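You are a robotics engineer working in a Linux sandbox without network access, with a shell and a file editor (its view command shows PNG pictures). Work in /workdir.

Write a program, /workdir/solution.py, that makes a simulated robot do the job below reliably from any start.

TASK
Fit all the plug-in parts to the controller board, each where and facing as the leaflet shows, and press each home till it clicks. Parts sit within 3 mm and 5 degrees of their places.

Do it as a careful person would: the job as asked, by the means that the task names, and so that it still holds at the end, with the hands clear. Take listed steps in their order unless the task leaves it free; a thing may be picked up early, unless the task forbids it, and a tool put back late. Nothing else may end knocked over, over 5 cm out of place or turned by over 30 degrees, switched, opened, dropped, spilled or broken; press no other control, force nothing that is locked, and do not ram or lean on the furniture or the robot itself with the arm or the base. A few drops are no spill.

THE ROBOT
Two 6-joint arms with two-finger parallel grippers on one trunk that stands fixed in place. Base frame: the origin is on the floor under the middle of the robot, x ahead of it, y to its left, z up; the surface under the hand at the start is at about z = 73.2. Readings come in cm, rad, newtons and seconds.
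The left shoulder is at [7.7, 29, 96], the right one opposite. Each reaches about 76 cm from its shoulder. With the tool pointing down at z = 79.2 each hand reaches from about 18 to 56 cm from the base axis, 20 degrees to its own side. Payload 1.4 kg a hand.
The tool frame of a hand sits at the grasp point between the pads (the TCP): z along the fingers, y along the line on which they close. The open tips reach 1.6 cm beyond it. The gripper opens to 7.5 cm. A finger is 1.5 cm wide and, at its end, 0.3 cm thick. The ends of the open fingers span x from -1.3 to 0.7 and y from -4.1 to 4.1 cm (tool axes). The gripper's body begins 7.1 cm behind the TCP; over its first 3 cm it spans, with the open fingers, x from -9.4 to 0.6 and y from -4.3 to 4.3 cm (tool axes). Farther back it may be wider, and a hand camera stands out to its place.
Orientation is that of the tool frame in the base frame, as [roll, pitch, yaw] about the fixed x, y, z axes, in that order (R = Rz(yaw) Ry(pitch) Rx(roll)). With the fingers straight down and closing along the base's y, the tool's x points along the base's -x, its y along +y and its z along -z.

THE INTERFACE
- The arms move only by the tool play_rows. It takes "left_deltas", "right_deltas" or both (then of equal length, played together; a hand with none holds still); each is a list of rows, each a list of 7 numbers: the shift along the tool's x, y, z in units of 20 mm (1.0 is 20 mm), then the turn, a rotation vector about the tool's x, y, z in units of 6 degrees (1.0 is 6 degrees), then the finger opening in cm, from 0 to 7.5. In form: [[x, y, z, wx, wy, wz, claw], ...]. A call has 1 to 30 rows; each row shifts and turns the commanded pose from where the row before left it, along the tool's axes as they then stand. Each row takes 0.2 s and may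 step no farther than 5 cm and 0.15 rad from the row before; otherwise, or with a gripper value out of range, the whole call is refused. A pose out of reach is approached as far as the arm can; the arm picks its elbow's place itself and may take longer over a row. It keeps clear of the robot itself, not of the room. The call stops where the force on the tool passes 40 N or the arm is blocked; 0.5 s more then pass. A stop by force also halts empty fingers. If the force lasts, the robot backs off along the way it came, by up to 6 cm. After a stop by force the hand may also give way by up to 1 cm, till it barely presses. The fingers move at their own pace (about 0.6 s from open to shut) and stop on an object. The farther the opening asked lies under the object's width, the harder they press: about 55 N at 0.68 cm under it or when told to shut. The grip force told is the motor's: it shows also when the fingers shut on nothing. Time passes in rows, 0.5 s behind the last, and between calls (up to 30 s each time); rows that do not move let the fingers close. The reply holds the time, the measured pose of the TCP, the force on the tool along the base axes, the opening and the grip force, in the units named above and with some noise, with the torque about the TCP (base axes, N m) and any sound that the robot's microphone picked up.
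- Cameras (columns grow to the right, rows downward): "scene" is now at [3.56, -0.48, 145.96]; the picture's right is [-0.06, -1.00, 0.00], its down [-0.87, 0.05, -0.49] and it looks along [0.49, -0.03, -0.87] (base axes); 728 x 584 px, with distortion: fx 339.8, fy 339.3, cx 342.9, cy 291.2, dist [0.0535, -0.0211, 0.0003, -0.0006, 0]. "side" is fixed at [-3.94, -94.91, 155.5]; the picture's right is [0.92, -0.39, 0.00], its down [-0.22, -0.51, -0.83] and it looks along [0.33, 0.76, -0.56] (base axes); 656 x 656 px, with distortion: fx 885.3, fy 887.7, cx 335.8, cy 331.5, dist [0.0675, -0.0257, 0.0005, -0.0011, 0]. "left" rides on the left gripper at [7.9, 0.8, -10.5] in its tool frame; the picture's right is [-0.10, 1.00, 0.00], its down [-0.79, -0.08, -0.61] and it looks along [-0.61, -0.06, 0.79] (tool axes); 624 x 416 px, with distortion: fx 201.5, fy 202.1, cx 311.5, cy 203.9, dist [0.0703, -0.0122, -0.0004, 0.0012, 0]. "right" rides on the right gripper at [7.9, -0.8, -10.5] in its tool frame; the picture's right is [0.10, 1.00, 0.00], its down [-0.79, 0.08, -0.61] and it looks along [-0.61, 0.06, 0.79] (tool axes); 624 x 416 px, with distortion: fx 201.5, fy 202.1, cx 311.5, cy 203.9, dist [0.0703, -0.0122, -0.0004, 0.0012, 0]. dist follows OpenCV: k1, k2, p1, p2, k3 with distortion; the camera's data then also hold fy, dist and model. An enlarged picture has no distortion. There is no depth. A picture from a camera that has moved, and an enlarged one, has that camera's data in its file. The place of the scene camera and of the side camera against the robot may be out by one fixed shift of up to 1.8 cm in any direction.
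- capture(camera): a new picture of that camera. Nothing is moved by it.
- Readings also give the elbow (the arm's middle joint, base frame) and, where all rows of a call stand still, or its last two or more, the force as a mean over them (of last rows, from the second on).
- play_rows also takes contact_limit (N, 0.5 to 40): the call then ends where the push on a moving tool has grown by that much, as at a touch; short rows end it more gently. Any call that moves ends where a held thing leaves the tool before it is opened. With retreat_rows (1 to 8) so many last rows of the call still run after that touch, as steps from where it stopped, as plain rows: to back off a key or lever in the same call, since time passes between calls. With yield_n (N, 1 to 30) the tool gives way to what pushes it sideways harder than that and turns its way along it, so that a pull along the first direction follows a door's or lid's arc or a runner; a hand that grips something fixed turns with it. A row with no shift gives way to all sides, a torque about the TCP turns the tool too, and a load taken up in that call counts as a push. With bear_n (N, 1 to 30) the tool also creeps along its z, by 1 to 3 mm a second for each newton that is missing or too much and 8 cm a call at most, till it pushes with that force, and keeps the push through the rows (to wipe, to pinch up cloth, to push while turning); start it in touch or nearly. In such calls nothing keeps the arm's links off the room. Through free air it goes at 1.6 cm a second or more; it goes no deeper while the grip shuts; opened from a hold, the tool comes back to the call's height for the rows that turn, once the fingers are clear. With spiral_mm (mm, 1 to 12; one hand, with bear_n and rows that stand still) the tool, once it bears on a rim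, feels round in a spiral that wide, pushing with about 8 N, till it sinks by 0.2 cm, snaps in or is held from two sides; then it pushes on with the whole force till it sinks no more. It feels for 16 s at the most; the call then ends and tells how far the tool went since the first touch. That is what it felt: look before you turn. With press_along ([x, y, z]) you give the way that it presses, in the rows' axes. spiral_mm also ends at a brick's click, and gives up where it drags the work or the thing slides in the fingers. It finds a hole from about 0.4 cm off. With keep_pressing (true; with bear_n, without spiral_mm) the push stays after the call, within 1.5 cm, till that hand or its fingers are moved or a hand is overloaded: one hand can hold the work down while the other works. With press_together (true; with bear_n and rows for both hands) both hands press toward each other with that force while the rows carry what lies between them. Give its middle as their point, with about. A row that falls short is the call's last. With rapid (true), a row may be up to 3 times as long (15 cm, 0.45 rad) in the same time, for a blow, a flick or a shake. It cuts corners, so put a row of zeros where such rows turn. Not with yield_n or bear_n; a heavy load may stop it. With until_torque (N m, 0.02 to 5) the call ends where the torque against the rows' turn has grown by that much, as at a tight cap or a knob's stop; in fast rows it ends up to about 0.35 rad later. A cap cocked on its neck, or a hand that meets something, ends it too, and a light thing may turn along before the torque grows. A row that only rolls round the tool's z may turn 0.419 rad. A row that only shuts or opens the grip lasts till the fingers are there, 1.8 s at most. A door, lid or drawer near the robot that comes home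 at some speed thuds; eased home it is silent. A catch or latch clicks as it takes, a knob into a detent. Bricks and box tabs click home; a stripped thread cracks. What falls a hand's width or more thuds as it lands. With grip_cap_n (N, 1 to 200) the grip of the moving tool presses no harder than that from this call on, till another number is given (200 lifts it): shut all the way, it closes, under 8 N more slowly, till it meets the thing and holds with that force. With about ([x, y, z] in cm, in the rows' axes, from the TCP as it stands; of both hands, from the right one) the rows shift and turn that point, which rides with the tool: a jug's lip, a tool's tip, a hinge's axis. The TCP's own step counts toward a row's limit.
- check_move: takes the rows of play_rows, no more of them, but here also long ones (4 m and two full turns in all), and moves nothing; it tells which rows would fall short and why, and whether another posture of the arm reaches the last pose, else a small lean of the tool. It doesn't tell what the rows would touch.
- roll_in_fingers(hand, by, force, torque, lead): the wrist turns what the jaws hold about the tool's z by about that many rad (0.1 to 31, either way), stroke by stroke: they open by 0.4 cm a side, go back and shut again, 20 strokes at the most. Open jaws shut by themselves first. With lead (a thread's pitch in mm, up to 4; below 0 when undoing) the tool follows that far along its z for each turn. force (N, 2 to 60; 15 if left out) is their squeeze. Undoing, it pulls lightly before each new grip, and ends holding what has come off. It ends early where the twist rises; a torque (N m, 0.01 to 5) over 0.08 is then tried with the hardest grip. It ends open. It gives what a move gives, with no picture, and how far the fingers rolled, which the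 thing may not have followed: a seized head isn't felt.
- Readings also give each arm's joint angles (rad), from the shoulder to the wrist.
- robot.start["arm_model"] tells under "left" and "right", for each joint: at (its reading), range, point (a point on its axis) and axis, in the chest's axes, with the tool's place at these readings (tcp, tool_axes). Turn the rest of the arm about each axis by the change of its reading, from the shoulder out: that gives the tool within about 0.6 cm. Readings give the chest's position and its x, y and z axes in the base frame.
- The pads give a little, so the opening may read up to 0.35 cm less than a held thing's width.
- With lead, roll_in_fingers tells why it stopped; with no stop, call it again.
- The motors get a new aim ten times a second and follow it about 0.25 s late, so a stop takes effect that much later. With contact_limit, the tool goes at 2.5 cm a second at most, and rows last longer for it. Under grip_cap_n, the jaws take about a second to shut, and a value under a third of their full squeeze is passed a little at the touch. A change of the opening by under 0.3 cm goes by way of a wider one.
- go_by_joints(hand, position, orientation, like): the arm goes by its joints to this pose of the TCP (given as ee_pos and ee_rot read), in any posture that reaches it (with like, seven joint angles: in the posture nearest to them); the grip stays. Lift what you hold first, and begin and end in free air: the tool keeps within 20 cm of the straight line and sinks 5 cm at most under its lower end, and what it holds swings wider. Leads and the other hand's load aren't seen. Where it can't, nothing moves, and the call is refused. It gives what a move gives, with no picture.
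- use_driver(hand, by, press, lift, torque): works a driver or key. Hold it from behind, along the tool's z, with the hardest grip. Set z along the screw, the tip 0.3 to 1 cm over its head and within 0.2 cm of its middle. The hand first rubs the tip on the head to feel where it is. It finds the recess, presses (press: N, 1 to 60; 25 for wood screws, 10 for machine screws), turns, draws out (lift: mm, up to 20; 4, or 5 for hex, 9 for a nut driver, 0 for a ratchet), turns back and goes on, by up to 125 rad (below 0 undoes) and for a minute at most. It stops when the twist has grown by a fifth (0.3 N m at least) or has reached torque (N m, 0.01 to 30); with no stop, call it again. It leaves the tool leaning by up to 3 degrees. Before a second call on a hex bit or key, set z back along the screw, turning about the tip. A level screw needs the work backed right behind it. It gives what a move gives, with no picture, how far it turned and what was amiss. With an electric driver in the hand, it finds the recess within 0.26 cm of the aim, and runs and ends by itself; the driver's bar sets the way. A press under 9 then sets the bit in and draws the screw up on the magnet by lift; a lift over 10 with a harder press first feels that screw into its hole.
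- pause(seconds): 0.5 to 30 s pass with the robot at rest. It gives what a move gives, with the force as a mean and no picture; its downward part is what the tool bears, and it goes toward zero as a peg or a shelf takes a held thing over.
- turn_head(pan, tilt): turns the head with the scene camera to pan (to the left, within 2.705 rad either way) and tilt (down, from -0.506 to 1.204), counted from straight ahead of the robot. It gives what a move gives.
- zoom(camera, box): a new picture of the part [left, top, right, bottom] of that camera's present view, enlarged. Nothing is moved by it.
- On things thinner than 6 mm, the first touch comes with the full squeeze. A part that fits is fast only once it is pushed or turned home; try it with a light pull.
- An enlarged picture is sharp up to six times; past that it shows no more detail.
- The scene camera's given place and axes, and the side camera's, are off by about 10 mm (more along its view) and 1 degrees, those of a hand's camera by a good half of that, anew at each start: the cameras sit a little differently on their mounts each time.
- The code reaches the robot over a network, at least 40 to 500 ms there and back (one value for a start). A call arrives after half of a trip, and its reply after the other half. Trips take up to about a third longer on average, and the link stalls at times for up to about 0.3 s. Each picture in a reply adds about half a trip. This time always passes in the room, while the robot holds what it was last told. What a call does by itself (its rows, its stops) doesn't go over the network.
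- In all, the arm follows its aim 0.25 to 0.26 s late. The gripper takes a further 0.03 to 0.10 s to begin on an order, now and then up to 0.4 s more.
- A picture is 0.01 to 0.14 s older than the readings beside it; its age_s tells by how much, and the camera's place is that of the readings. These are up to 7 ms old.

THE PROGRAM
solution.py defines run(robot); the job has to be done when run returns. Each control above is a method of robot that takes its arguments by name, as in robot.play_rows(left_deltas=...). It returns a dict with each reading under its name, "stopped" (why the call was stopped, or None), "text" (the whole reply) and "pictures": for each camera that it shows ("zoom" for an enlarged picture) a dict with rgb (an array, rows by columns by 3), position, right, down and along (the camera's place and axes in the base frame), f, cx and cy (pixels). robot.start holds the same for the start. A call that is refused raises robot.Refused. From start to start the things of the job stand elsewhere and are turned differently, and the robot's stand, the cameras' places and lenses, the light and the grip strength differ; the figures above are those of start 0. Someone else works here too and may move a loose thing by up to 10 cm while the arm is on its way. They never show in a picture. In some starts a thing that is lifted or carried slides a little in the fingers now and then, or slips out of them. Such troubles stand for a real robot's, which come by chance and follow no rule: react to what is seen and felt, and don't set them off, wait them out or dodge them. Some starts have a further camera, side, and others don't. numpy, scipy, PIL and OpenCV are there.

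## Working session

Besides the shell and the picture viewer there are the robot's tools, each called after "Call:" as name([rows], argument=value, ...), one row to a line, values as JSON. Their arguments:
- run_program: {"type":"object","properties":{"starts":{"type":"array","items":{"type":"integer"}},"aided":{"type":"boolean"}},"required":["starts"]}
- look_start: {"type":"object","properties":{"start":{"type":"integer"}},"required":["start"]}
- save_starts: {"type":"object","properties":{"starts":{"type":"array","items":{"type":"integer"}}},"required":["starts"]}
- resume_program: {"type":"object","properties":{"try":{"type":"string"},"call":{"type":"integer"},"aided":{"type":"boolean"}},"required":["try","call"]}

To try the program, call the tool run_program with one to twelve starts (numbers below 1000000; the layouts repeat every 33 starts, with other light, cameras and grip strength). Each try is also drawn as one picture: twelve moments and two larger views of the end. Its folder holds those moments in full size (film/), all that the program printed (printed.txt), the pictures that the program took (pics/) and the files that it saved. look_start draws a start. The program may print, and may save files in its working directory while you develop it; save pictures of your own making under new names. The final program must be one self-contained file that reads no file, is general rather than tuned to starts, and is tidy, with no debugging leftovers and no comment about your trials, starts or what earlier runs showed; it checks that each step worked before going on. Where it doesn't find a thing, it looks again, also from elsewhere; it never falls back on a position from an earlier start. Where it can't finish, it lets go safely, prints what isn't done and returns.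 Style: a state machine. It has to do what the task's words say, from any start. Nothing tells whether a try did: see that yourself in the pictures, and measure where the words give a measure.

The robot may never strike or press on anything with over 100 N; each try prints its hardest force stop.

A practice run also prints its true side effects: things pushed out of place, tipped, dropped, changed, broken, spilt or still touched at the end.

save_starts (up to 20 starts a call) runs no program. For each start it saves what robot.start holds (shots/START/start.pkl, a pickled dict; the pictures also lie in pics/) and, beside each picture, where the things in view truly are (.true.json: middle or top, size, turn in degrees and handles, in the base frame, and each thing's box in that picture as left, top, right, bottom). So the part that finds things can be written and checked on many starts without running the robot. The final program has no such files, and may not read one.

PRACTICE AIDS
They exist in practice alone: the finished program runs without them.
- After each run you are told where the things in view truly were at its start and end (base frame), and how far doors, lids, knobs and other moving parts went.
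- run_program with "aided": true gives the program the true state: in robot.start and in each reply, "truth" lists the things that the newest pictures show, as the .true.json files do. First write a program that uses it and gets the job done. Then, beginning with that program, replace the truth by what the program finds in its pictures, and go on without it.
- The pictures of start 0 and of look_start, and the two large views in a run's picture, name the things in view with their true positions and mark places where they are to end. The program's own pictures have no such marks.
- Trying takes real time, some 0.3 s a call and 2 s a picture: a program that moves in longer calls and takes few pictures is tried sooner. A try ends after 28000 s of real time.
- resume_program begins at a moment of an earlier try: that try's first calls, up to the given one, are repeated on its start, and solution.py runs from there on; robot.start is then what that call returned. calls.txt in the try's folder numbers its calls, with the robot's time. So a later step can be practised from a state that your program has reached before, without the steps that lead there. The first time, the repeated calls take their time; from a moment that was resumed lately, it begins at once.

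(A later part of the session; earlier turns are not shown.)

View /workdir/tmp/m.jpg

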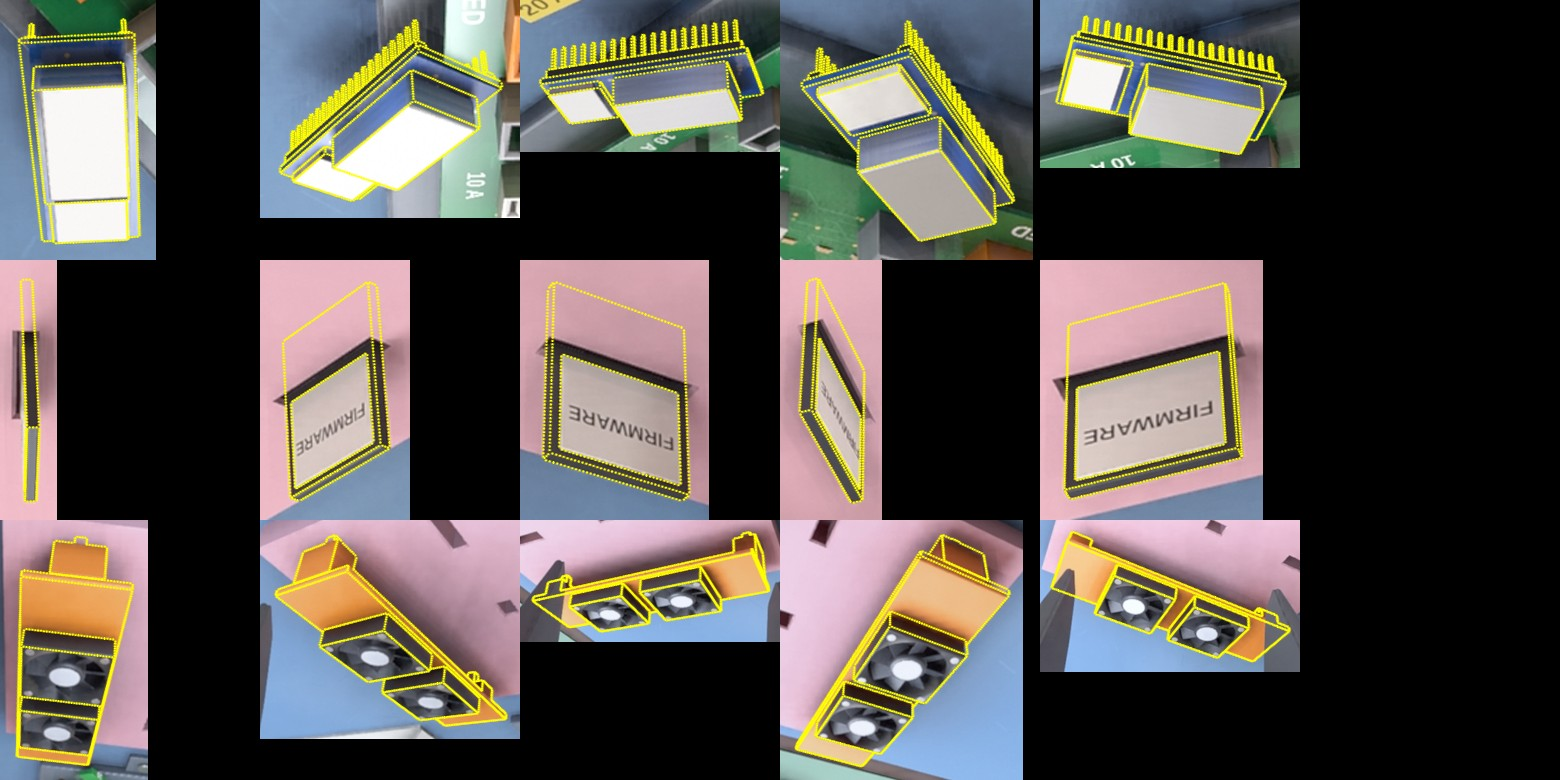

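View /workdir/tmp/m2.jpg

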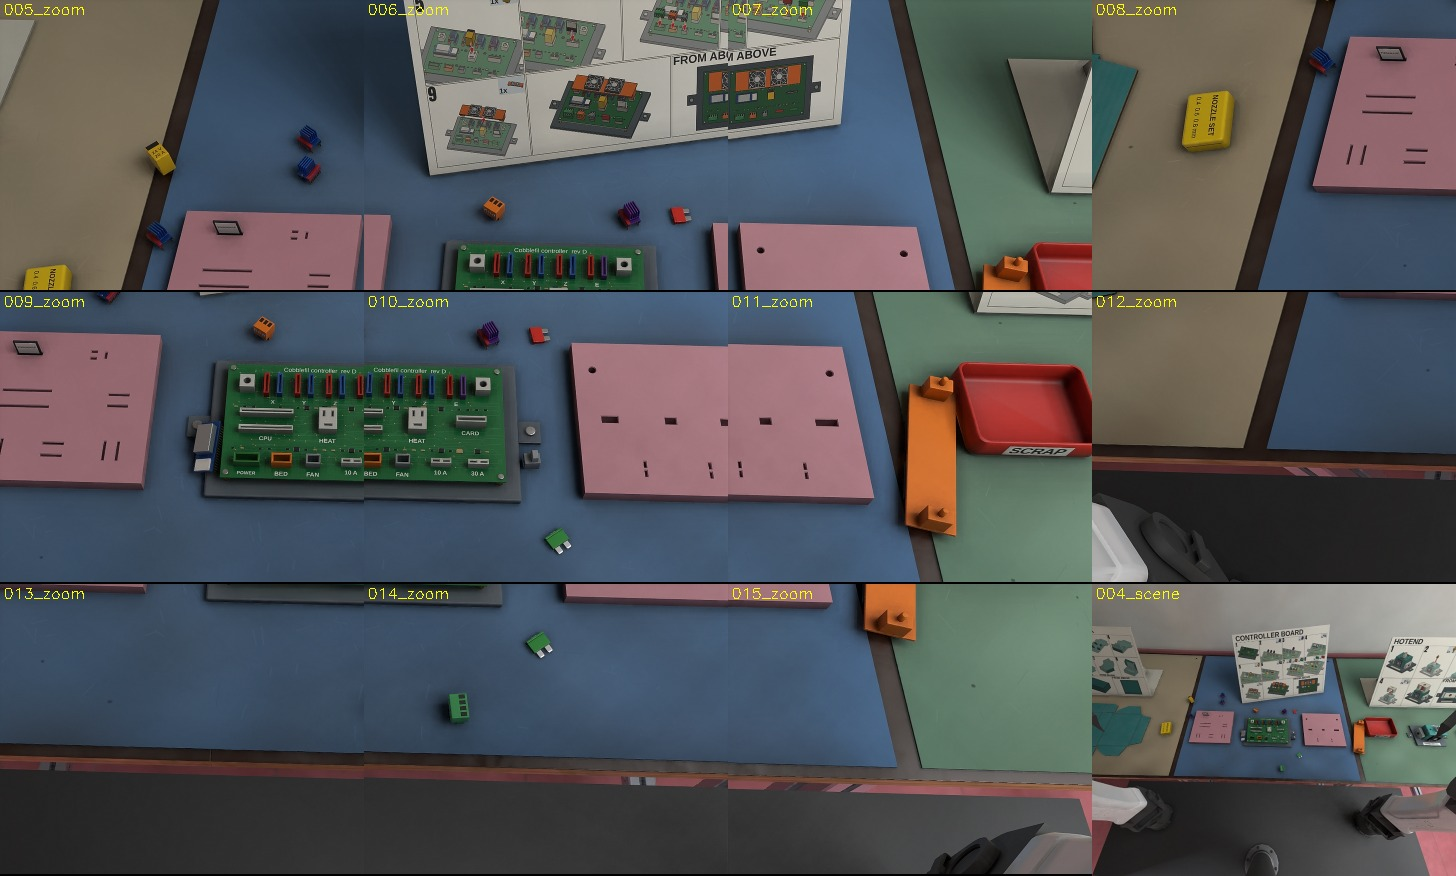

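```bash
cd /workdir; ls; wc -l src/*.py; ls runs
```

```text
crop.py
dump.py
kin_test.py
mb.py
mb2.py
mh.py
mont.py
mp.py
pics
runs
shots
solution.py
src
start0
stats.py
t1.py
t2.py
t3.py
tmp
   59 src/devlib.py
   46 src/explib.py
  160 src/geom.py
  296 src/vision.py
  561 total
003_start1
004_start0
005_start13
005_start17
005_start2
005_start3
006_start0
006_start13
006_start17
006_start2
007_start0
008_start0
009_start0
```

```bash
cd /workdir; cat src/geom.py src/vision.py
```

```text
import math

import cv2
import numpy as np
from scipy.spatial.transform import Rotation

# ---------------------------------------------------------------- poses (4 x 4, cm)

def unit(v):
    v = np.asarray(v, float)
    return v / max(np.linalg.norm(v), 1e-12)


def rot(v):
    return cv2.Rodrigues(np.asarray(v, float))[0]


def rotvec(R):
    return Rotation.from_matrix(R[:3, :3]).as_rotvec()


def rx(a):
    c, s = math.cos(a), math.sin(a)
    return np.array([[1, 0, 0], [0, c, -s], [0, s, c]], float)


def ry(a):
    c, s = math.cos(a), math.sin(a)
    return np.array([[c, 0, s], [0, 1, 0], [-s, 0, c]], float)


def rz(a):
    c, s = math.cos(a), math.sin(a)
    return np.array([[c, -s, 0], [s, c, 0], [0, 0, 1]], float)


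def pose(R=None, p=(0, 0, 0)):
    T = np.eye(4)
    if R is not None:
        T[:3, :3] = R
    T[:3, 3] = p
    return T


def inv(T):
    return pose(T[:3, :3].T, -T[:3, :3].T @ T[:3, 3])


def apply(T, P):
    return np.asarray(P, float) @ T[:3, :3].T + T[:3, 3]


def shifted(T, d):
    return pose(T[:3, :3], T[:3, 3] + np.asarray(d, float))


def turned(T, v, about):
    """T turned by the rotation vector v about a point, both in T's parent frame."""
    R = rot(v)
    return pose(R @ T[:3, :3], R @ (T[:3, 3] - about) + about)


def angle_between(A, B):
    return math.acos(min(1.0, max(-1.0, (np.sum(A[:3, :3] * B[:3, :3]) - 1) / 2)))


def blend(A, B, s):
    R = A[:3, :3] @ rot(s * rotvec(A[:3, :3].T @ B[:3, :3]))
    return pose(R, (1 - s) * A[:3, 3] + s * B[:3, 3])


def wrap(a):
    return (a + math.pi) % (2 * math.pi) - math.pi


def skew(v):
    return np.array([[0, -v[2], v[1]], [v[2], 0, -v[0]], [-v[1], v[0], 0]], float)


# ---------------------------------------------------------------- arm kinematics

SIDE = {"left": 1, "right": -1}
JOINT_LOW = np.array([-2.583, -1.536, 0.035, -1.536, -1.536, -2.059])
JOINT_HIGH = np.array([3.019, 2.059, 3.054, 1.536, 1.536, 2.059])
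UPPER_ARM = 26.4
FOREARM = math.hypot(6.0, 24.5)
FOREARM_BEND = math.atan2(-6.0, 24.5)
WRIST_LINK = 7.4
WRIST_TO_TCP = np.array([4.4, 0.0, 16.64])
SHOULDER_Z = 96.0


def joints_of(reply, hand):
    q = np.array(reply[hand + "_joint angles"], float)[[0, 1, 3, 4, 5, 6]]
    q[4] -= math.pi / 2
    return q


def arm_chain(hand, q):
    """The tool's pose, and a point on and the axis of each of the six joints."""
    s = -SIDE[hand]
    base = np.array([6.0, -30.0 * s, SHOULDER_Z])
    H = rz(s * q[0])
    out, across = H[:, 0], H[:, 1]
    up = np.array([0.0, 0.0, 1.0])

    def link(length, a):
        return length * (math.sin(a) * out + math.cos(a) * up)

    shoulder = base + 2.0 * out
    elbow = shoulder + link(UPPER_ARM, q[1])
    knuckle = elbow + link(FOREARM, q[1] + q[2] + FOREARM_BEND)
    pitch = q[1] + q[2] + q[3]
    wrist = knuckle + link(WRIST_LINK, pitch)
    R4 = H @ ry(pitch)
    R = R4 @ rx(s * q[4]) @ rz(s * q[5])
    points = np.array([base, shoulder, elbow, knuckle, wrist, wrist])
    axes = np.array([s * up, across, across, across, s * R4[:, 0], s * R[:, 2]])
    return pose(R, wrist + R @ WRIST_TO_TCP), points, axes


def forward(hand, q):
    return arm_chain(hand, q)[0]


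def inverse(hand, T):
    """Joint angles (elbow up) for a tool pose, limits not checked; None when too far or near."""
    s = -SIDE[hand]
    R = T[:3, :3]
    w = T[:3, 3] - R @ WRIST_TO_TCP - (6.0, -30.0 * s, SHOULDER_Z)
    heading = math.atan2(w[1], w[0])
    M = rz(-heading) @ R
    pitch = math.atan2(M[0, 2], M[2, 2]) % (2 * math.pi)
    r = math.hypot(w[0], w[1]) - 2.0 - WRIST_LINK * math.sin(pitch)
    z = w[2] - WRIST_LINK * math.cos(pitch)
    c = (r * r + z * z - UPPER_ARM ** 2 - FOREARM ** 2) / (2 * UPPER_ARM * FOREARM)
    if abs(c) > 1:
        return None
    bend = math.acos(c)
    q1 = math.atan2(r, z) - math.atan2(FOREARM * math.sin(bend), UPPER_ARM + FOREARM * c)
    q2 = bend - FOREARM_BEND
    return np.array([s * heading, q1, q2, wrap(pitch - q1 - q2),
                     s * math.asin(max(-1.0, min(1.0, -M[1, 2]))), s * math.atan2(M[1, 0], M[1, 1])])


def joint_margin(q):
    """How far (rad) the joints are from their limits and the elbow from being stretched."""
    if q is None:
        return -1.0
    return min(np.min(q - JOINT_LOW), np.min(JOINT_HIGH - q), 0.5 * (q[2] + FOREARM_BEND - 0.2))


def read_pose(reply, hand):
    return pose(Rotation.from_euler("xyz", reply[hand + "_ee_rot"]).as_matrix(), reply[hand + "_ee_pos"])


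def tool_frame(z, y):
    z = unit(z)
    y = unit(y - np.dot(y, z) * z)
    return np.column_stack([np.cross(y, z), y, z])
from geom import *

# ---------------------------------------------------------------- box models and their fit to pictures

# Material: colour (RGB) of a face in ordinary light, darkest and brightest share of it that is to be expected.
MATERIALS = {
    "blue": ((30, 72, 165), 0.35, 1.5), "purple": ((92, 40, 150), 0.35, 1.6),
    "red": ((185, 42, 38), 0.35, 1.45), "yellow": ((205, 165, 40), 0.35, 1.4),
    "orange": ((215, 115, 35), 0.35, 1.35), "green": ((50, 145, 70), 0.3, 1.7),
    "grey": ((122, 126, 138), 0.4, 1.6), "white": ((200, 200, 203), 0.38, 1.4),
    "black": ((36, 36, 40), 0.2, 2.2), "gold": ((105, 90, 48), 0.3, 2.0),
    "silver": ((160, 160, 164), 0.4, 1.7), "pcb": ((40, 122, 68), 0.4, 1.6),
    "steel": ((84, 92, 106), 0.4, 1.6), "pink": ((210, 150, 175), 0.35, 1.3),
    "mat": ((80, 108, 142), 0.4, 1.7),
}
MATERIAL_INDEX = {name: i for i, name in enumerate(MATERIALS)}
COLOURS = np.array([m[0] for m in MATERIALS.values()], np.float32)
SHADES = np.array([m[1:] for m in MATERIALS.values()], np.float32)
CORNERS = np.array([(i, j, k) for i in (0, 1) for j in (0, 1) for k in (0, 1)], float)


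def colour_misfit(rgb, material):
    """How far colours are from what the material can look like in shade or with some sheen; 1 is doubtful."""
    c, shade = COLOURS[material], SHADES[material]
    level, c_level = rgb.mean(-1), c.mean(-1)
    tint, c_tint = rgb - level[..., None], c - c_level[..., None]
    plain = level / c_level
    by_tint = (tint * c_tint).sum(-1) / ((c_tint ** 2).sum(-1) + 1e-3)
    gain = np.clip(by_tint, 0.62 * plain, 1.2 * plain)
    off_tint = np.linalg.norm(tint - gain[..., None] * c_tint, axis=-1) / (0.13 * level + 5.0)
    off_level = np.log((plain + 0.02) / np.clip(plain + 0.02, shade[..., 0], shade[..., 1])) / 0.25
    return np.hypot(off_tint, off_level)


class Picture:
    """An undistorted picture with its camera's told pose T."""

    def __init__(self, rgb, f, cx, cy, T):
        self.rgb, self.f, self.c, self.T = rgb, f, np.array([cx, cy], float), T
        self.size = np.array(rgb.shape[1::-1])
        self.image = cv2.GaussianBlur(rgb.astype(np.float32), (0, 0), 0.7)
        self.blockers = []

    @classmethod
    def of(cls, p):
        axes = Rotation.from_matrix(np.column_stack([p["right"], p["down"], p["along"]])).as_matrix()
        return cls(np.ascontiguousarray(p["rgb"]), p["f"], p["cx"], p["cy"], pose(axes, p["position"]))

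    def project(self, P):
        return self.c + self.f * P[..., :2] / np.maximum(P[..., 2:], 0.5)

    def rays(self, uv):
        return np.concatenate([(uv - self.c) / self.f, np.ones(uv.shape[:-1] + (1,))], -1)

    def inside(self, uv, margin=0.0):
        return np.all((uv >= margin) & (uv <= self.size - 1 - margin), axis=-1)

    def sample(self, uv):
        flat = uv.reshape(len(uv), -1, 2).astype(np.float32)
        got = cv2.remap(self.image, flat, None, cv2.INTER_LINEAR, borderMode=cv2.BORDER_REPLICATE)
        return got.reshape(uv.shape[:-1] + (3,))

    def hidden(self, P):
        """Which points (camera frame) lie behind one of the blockers."""
        out = np.zeros(len(P), bool)
        for blocker, C in self.blockers:
            out |= blocker.depths(C, P / P[:, 2:]) < P[:, 2] - 0.06
        return out


class Model:
    """A rigid thing of boxes: (x0, x1, y0, y1, z0, z1, material[, weight of its edges])."""

    def __init__(self, boxes):
        spans = np.array([b[:6] for b in boxes], float).reshape(-1, 3, 2)
        self.lo, self.hi = spans.min(2), spans.max(2)
        self.material = np.array([MATERIAL_INDEX[b[6]] for b in boxes])
        self.weight = np.array([b[7] if len(b) > 7 else 1.0 for b in boxes])
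        self.low, self.high = self.lo.min(0), self.hi.max(0)
        self.centre = (self.low + self.high) / 2
        self.radius = np.linalg.norm(self.high - self.low) / 2
        self.corners = (self.lo[:, None] + CORNERS * (self.hi - self.lo)[:, None]).reshape(-1, 3)
        self.outline = self.low + CORNERS * (self.high - self.low)
        self.sampled = {}

    def cast(self, C, rays):
        """Depth, box and face (0..5) that each camera ray meets first; C is the model's pose in the camera."""
        origin = inv(C)[:3, 3].astype(np.float32)
        d = (rays @ C[:3, :3]).astype(np.float32)
        step = 1 / np.where(np.abs(d) < 1e-7, np.float32(1e-7), d)
        lo, hi = self.lo.astype(np.float32) - origin, self.hi.astype(np.float32) - origin
        near, far, entries = None, None, []
        for k in range(3):
            a, b = step[:, k, None] * lo[:, k], step[:, k, None] * hi[:, k]
            entries.append(np.minimum(a, b))
            near = entries[k] if k == 0 else np.maximum(near, entries[k])
            far = np.maximum(a, b) if k == 0 else np.minimum(far, np.maximum(a, b))
        near = np.where((near < far) & (near > 0), near, np.inf)
        box = near.argmin(1)
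        rows = np.arange(len(d))
        depth = near[rows, box]
        axis = np.argmax([e[rows, box] for e in entries], axis=0)
        return depth, np.where(np.isfinite(depth), box, -1), 2 * axis + (d[rows, axis] < 0)

    def depths(self, C, rays):
        return self.cast(C, rays)[0]

    def edge_points(self, spacing):
        """Points along all box edges: box, place in the box (0..1 each way) and the edge's axis."""
        key = round(2 * math.log2(spacing))
        if key not in self.sampled:
            box, place, axis = [], [], []
            for i in np.flatnonzero(self.weight > 0):
                for a in range(3):
                    n = int((self.hi[i, a] - self.lo[i, a]) / 2 ** (key / 2) + 0.3)
                    if n:
                        p = np.repeat(CORNERS[CORNERS[:, a] == 0], n, axis=0)
                        p[:, a] = np.tile((np.arange(n) + 0.75) / (n + 0.5), 4)
                        box.append(np.full(4 * n, i))
                        place.append(p)
                        axis.append(np.full(4 * n, a))
            self.sampled[key] = tuple(np.concatenate(x) for x in (box, place, axis))
        return self.sampled[key]

    def points(self, box, place):
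        return self.lo[box] + place * (self.hi[box] - self.lo[box])


class Edges:
    """The points of a model's edges that a picture should show, with the materials on their two sides."""

    def __init__(self, model, picture, C, pixels=5.0):
        distance = max(apply(C, model.centre)[2], 5.0)
        box, place, axis = model.edge_points(pixels * distance / picture.f)
        P = model.points(box, place)
        eye = inv(C)[:3, 3]
        facing = np.where(place == 0, eye < P, np.where(place == 1, eye > P, False)).any(1)
        Q = apply(C, P)
        keep = facing & (Q[:, 2] > 3) & picture.inside(picture.project(Q), 4)
        keep[keep] = ~picture.hidden(Q[keep])
        box, place, axis, P, Q = box[keep], place[keep], axis[keep], P[keep], Q[keep]
        uv = picture.project(Q)
        normal = edge_normals(picture, C, Q, axis)
        (da, ba, fa), (db, bb, fb) = (model.cast(C, picture.rays(uv + s * normal * 0.0015 * picture.f / distance))
                                      for s in (-1, 1))
        ma, mb = np.where(ba >= 0, model.material[ba], -1), np.where(bb >= 0, model.material[bb], -1)
        seen = np.abs(np.minimum(da, db) - Q[:, 2]) < 0.025
        seen &= (ma != mb) | (fa != fb)
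        seen &= np.abs((C[:3, :3].T[axis] * Q).sum(1)) < 0.97 * np.linalg.norm(Q, axis=1)
        self.box, self.place, self.axis, self.P = box[seen], place[seen], axis[seen], P[seen]
        self.sides = np.column_stack([ma, mb])[seen]
        self.faces = np.column_stack([fa, fb])[seen]
        self.weight = model.weight[self.box] * np.where(ma == mb, 0.5, 1.0)[seen]

    def search(self, picture, C, reach):
        """Where each point's edge lies in the picture: pixels, normals and how clear the find is (0..1)."""
        Q = apply(C, self.P)
        uv, normal = picture.project(Q), edge_normals(picture, C, Q, self.axis)
        n = int(math.ceil(reach)) + 1
        steps = np.arange(-n - 2, n + 3, dtype=np.float32)
        line = uv[:, None] + steps[:, None] * normal[:, None]
        along = 1.2 * normal[:, None, ::-1] * (1, -1)
        rgb = (picture.sample(line) + picture.sample(line + along) + picture.sample(line - along)) / 3
        slope = np.linalg.norm(rgb[:, 3:-1] - rgb[:, 1:-3], axis=2)
        score = slope / (slope + 0.1 * rgb[:, 2:-2].mean(2) + 8.0)
        for side, colours in enumerate((rgb[:, :-4], rgb[:, 4:])):
            material = self.sides[:, side, None]
            fits = 1 / (1 + (colour_misfit(colours, np.maximum(material, 0)) / 1.5) ** 2)
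            score *= np.where(material >= 0, 0.1 + 0.9 * fits, 0.8)
        expected = COLOURS[self.sides[:, 1]] - COLOURS[self.sides[:, 0]]
        known = (self.sides >= 0).all(1) & (self.sides[:, 0] != self.sides[:, 1])
        against = np.einsum("ksc,kc->ks", rgb[:, 3:-1] - rgb[:, 1:-3], expected) < 0
        score = np.where(known[:, None] & against, 0.4 * score, score)[:, 1:-1]
        peak = (slope[:, 1:-1] >= slope[:, :-2]) & (slope[:, 1:-1] > slope[:, 2:])
        offsets = steps[3:-3]
        best = np.argmax(score * peak * np.exp(-0.7 * (offsets / reach) ** 2), axis=1)
        rows = np.arange(len(uv))
        a, b, c = (slope[rows, best + k] for k in range(3))
        shift = offsets[best] + np.clip(0.5 * (a - c) / np.minimum(a - 2 * b + c, -1e-6), -0.5, 0.5)
        return uv + shift[:, None] * normal, normal, (score * peak)[rows, best]


def edge_normals(picture, C, Q, axis):
    t = picture.project(Q + 0.01 * C[:3, :3].T[axis]) - picture.project(Q)
    t /= np.linalg.norm(t, axis=1, keepdims=True) + 1e-12
    return t[:, ::-1] * (1, -1)


def edge_system(picture, Q, found, normal, pivot):
    """Pixel misses along the normals, and their change with a turn about the pivot and a shift (camera axes)."""
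    miss = ((found - picture.project(Q)) * normal).sum(1)
    g = np.column_stack([normal, -(normal * Q[:, :2]).sum(1) / Q[:, 2]]) * (picture.f / Q[:, 2:])
    return miss, np.hstack([np.cross(Q - pivot, g), g])


class Fit:
    """A fitted pose T, its information matrix (turn about the model's centre, shift) and the share of edges met."""

    def __init__(self, T, information, support, count):
        self.T, self.information, self.support, self.count = T, information, support, count


def fit(model, views, T, reaches=(8, 5, 3, 2, 2), prior=None, pixels=5.0):
    """Fit the pose T of a model to views: (picture, its camera's pose). prior is (pose, information matrix)."""
    views = [(picture, inv(camera)) for picture, camera in views]
    H, support, count, edges, placed = np.zeros((6, 6)), 0.0, 0, None, None
    for reach in reaches:
        if placed is None or angle_between(placed, T) > 0.04 or np.linalg.norm(placed[:3, 3] - T[:3, 3]) > 0.25:
            edges, placed = [Edges(model, picture, V @ T, pixels) for picture, V in views], T
        used = [(picture, V, e, e.search(picture, V @ T, reach)) for (picture, V), e in zip(views, edges) if len(e.P)]
        count = sum(len(e.P) for e in edges)
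        if count < 8:
            return Fit(T, np.zeros((6, 6)), 0.0, count)
        for scale in (reach * 0.6, reach * 0.35, reach * 0.25):
            centre = apply(T, model.centre)
            H, b, met, total = np.zeros((6, 6)), np.zeros(6), 0.0, 0.0
            for picture, V, e, (found, normal, clear) in used:
                miss, J = edge_system(picture, apply(V @ T, e.P), found, normal, apply(V, centre))
                J = np.hstack([J[:, :3] @ V[:3, :3], J[:, 3:] @ V[:3, :3]])
                w = e.weight * clear / (1 + (miss / max(scale, 0.6)) ** 2) ** 2
                H += J.T @ (J * w[:, None]) * 0.5
                b += J.T @ (miss * w) * 0.5
                met += np.sum(e.weight * np.minimum(clear / 0.3, 1) / (1 + (miss / 1.2) ** 4))
                total += e.weight.sum()
            support = met / total
            A = H + np.diag([3.0, 3.0, 3.0, 1.0, 1.0, 1.0])
            if prior is not None:
                A = A + prior[1]
                b = b + prior[1] @ pose_error(prior[0], T, model.centre)
            step = np.linalg.solve(A, b)
            T = shifted(turned(T, step[:3], centre), step[3:])
    return Fit(T, H, support, count)


def pose_error(goal, T, point):
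    """The turn about a point of T's own and the shift of that point that take T to the goal."""
    return np.concatenate([rotvec(goal[:3, :3] @ T[:3, :3].T), apply(goal, point) - apply(T, point)])


def information(turn, shift):
    return np.diag(1 / np.concatenate([np.broadcast_to(turn, 3), np.broadcast_to(shift, 3)]) ** 2)


def best_shift(model, picture, C, radius, pixels=5.0):
    """C turned about the camera so that the model's edges meet the picture's best, within radius pixels."""
    e = Edges(model, picture, C, pixels)
    if len(e.P) < 8:
        return C
    Q = apply(C, e.P)
    uv, normal = picture.project(Q), edge_normals(picture, C, Q, e.axis)
    shrink = 2 if radius > 12 else 1
    lo = np.maximum(uv.min(0) - radius - 6, 0).astype(int)
    hi = np.minimum(uv.max(0) + radius + 7, picture.size).astype(int)
    image = cv2.GaussianBlur(picture.image[lo[1]:hi[1], lo[0]:hi[0]], (0, 0), 0.5 * shrink)[::shrink, ::shrink]
    gx, gy = (cv2.Sobel(image, cv2.CV_32F, 1 - k, k) / 4 for k in (0, 1))
    floor = 0.12 * image.mean(2) + 10
    r = int(radius / shrink)
    pad = r + 3
    maps = []
    for k in range(8):
        g = np.linalg.norm(gx * math.cos(k * math.pi / 8) + gy * math.sin(k * math.pi / 8), axis=2)
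        full = np.sqrt((gx ** 2 + gy ** 2).sum(2)) + 1e-3
        maps.append(np.pad(cv2.blur(g / (g + floor) * (g / full) ** 3, (2, 2)), pad))
    likely = {m: np.pad(0.15 + 0.85 / (1 + (colour_misfit(image, m) / 1.5) ** 2), pad)
              for m in np.unique(e.sides[e.sides >= 0])}
    total = np.zeros((2 * r + 1, 2 * r + 1), np.float32)
    direction = np.round(np.arctan2(normal[:, 1], normal[:, 0]) / (math.pi / 8)).astype(int) % 8

    def window(a, p):
        x, y = np.round((p - lo) / shrink).astype(int) + 3
        return a[y:y + 2 * r + 1, x:x + 2 * r + 1]

    for i in np.linspace(0, len(uv) - 1, min(len(uv), 700)).astype(int):
        s = e.weight[i] * window(maps[direction[i]], uv[i])
        for side, sign in enumerate((-1, 1)):
            if e.sides[i, side] >= 0:
                s = s * window(likely[e.sides[i, side]], uv[i] + 2.5 * sign * normal[i])
        total += s
    y, x = np.unravel_index(np.argmax(total), total.shape)
    middle = uv.mean(0)
    a, b = (unit(picture.rays(p)) for p in (middle, middle + shrink * np.array([x - r, y - r])))
    return turned(C, np.cross(a, b), np.zeros(3))


def find_near(model, picture, C, radius, turns=(0.0,), prior=None, pixels=5.0):
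    """The best fit around a roughly known pose C in the camera, tried at several turns about the line of sight."""
    best = None
    for angle in turns:
        centre = apply(C, model.centre)
        start = best_shift(model, picture, turned(C, angle * unit(centre), centre), radius, pixels)
        first = min(12.0, max(3.0, 0.06 * model.radius * picture.f / centre[2]))
        got = fit(model, [(picture, np.eye(4))], start, (first, 0.7 * first, 0.5 * first, 2.5, 2, 2),
                  None if prior is None else (start, prior), pixels)
        if best is None or got.support > best.support:
            best = got
    return best
```

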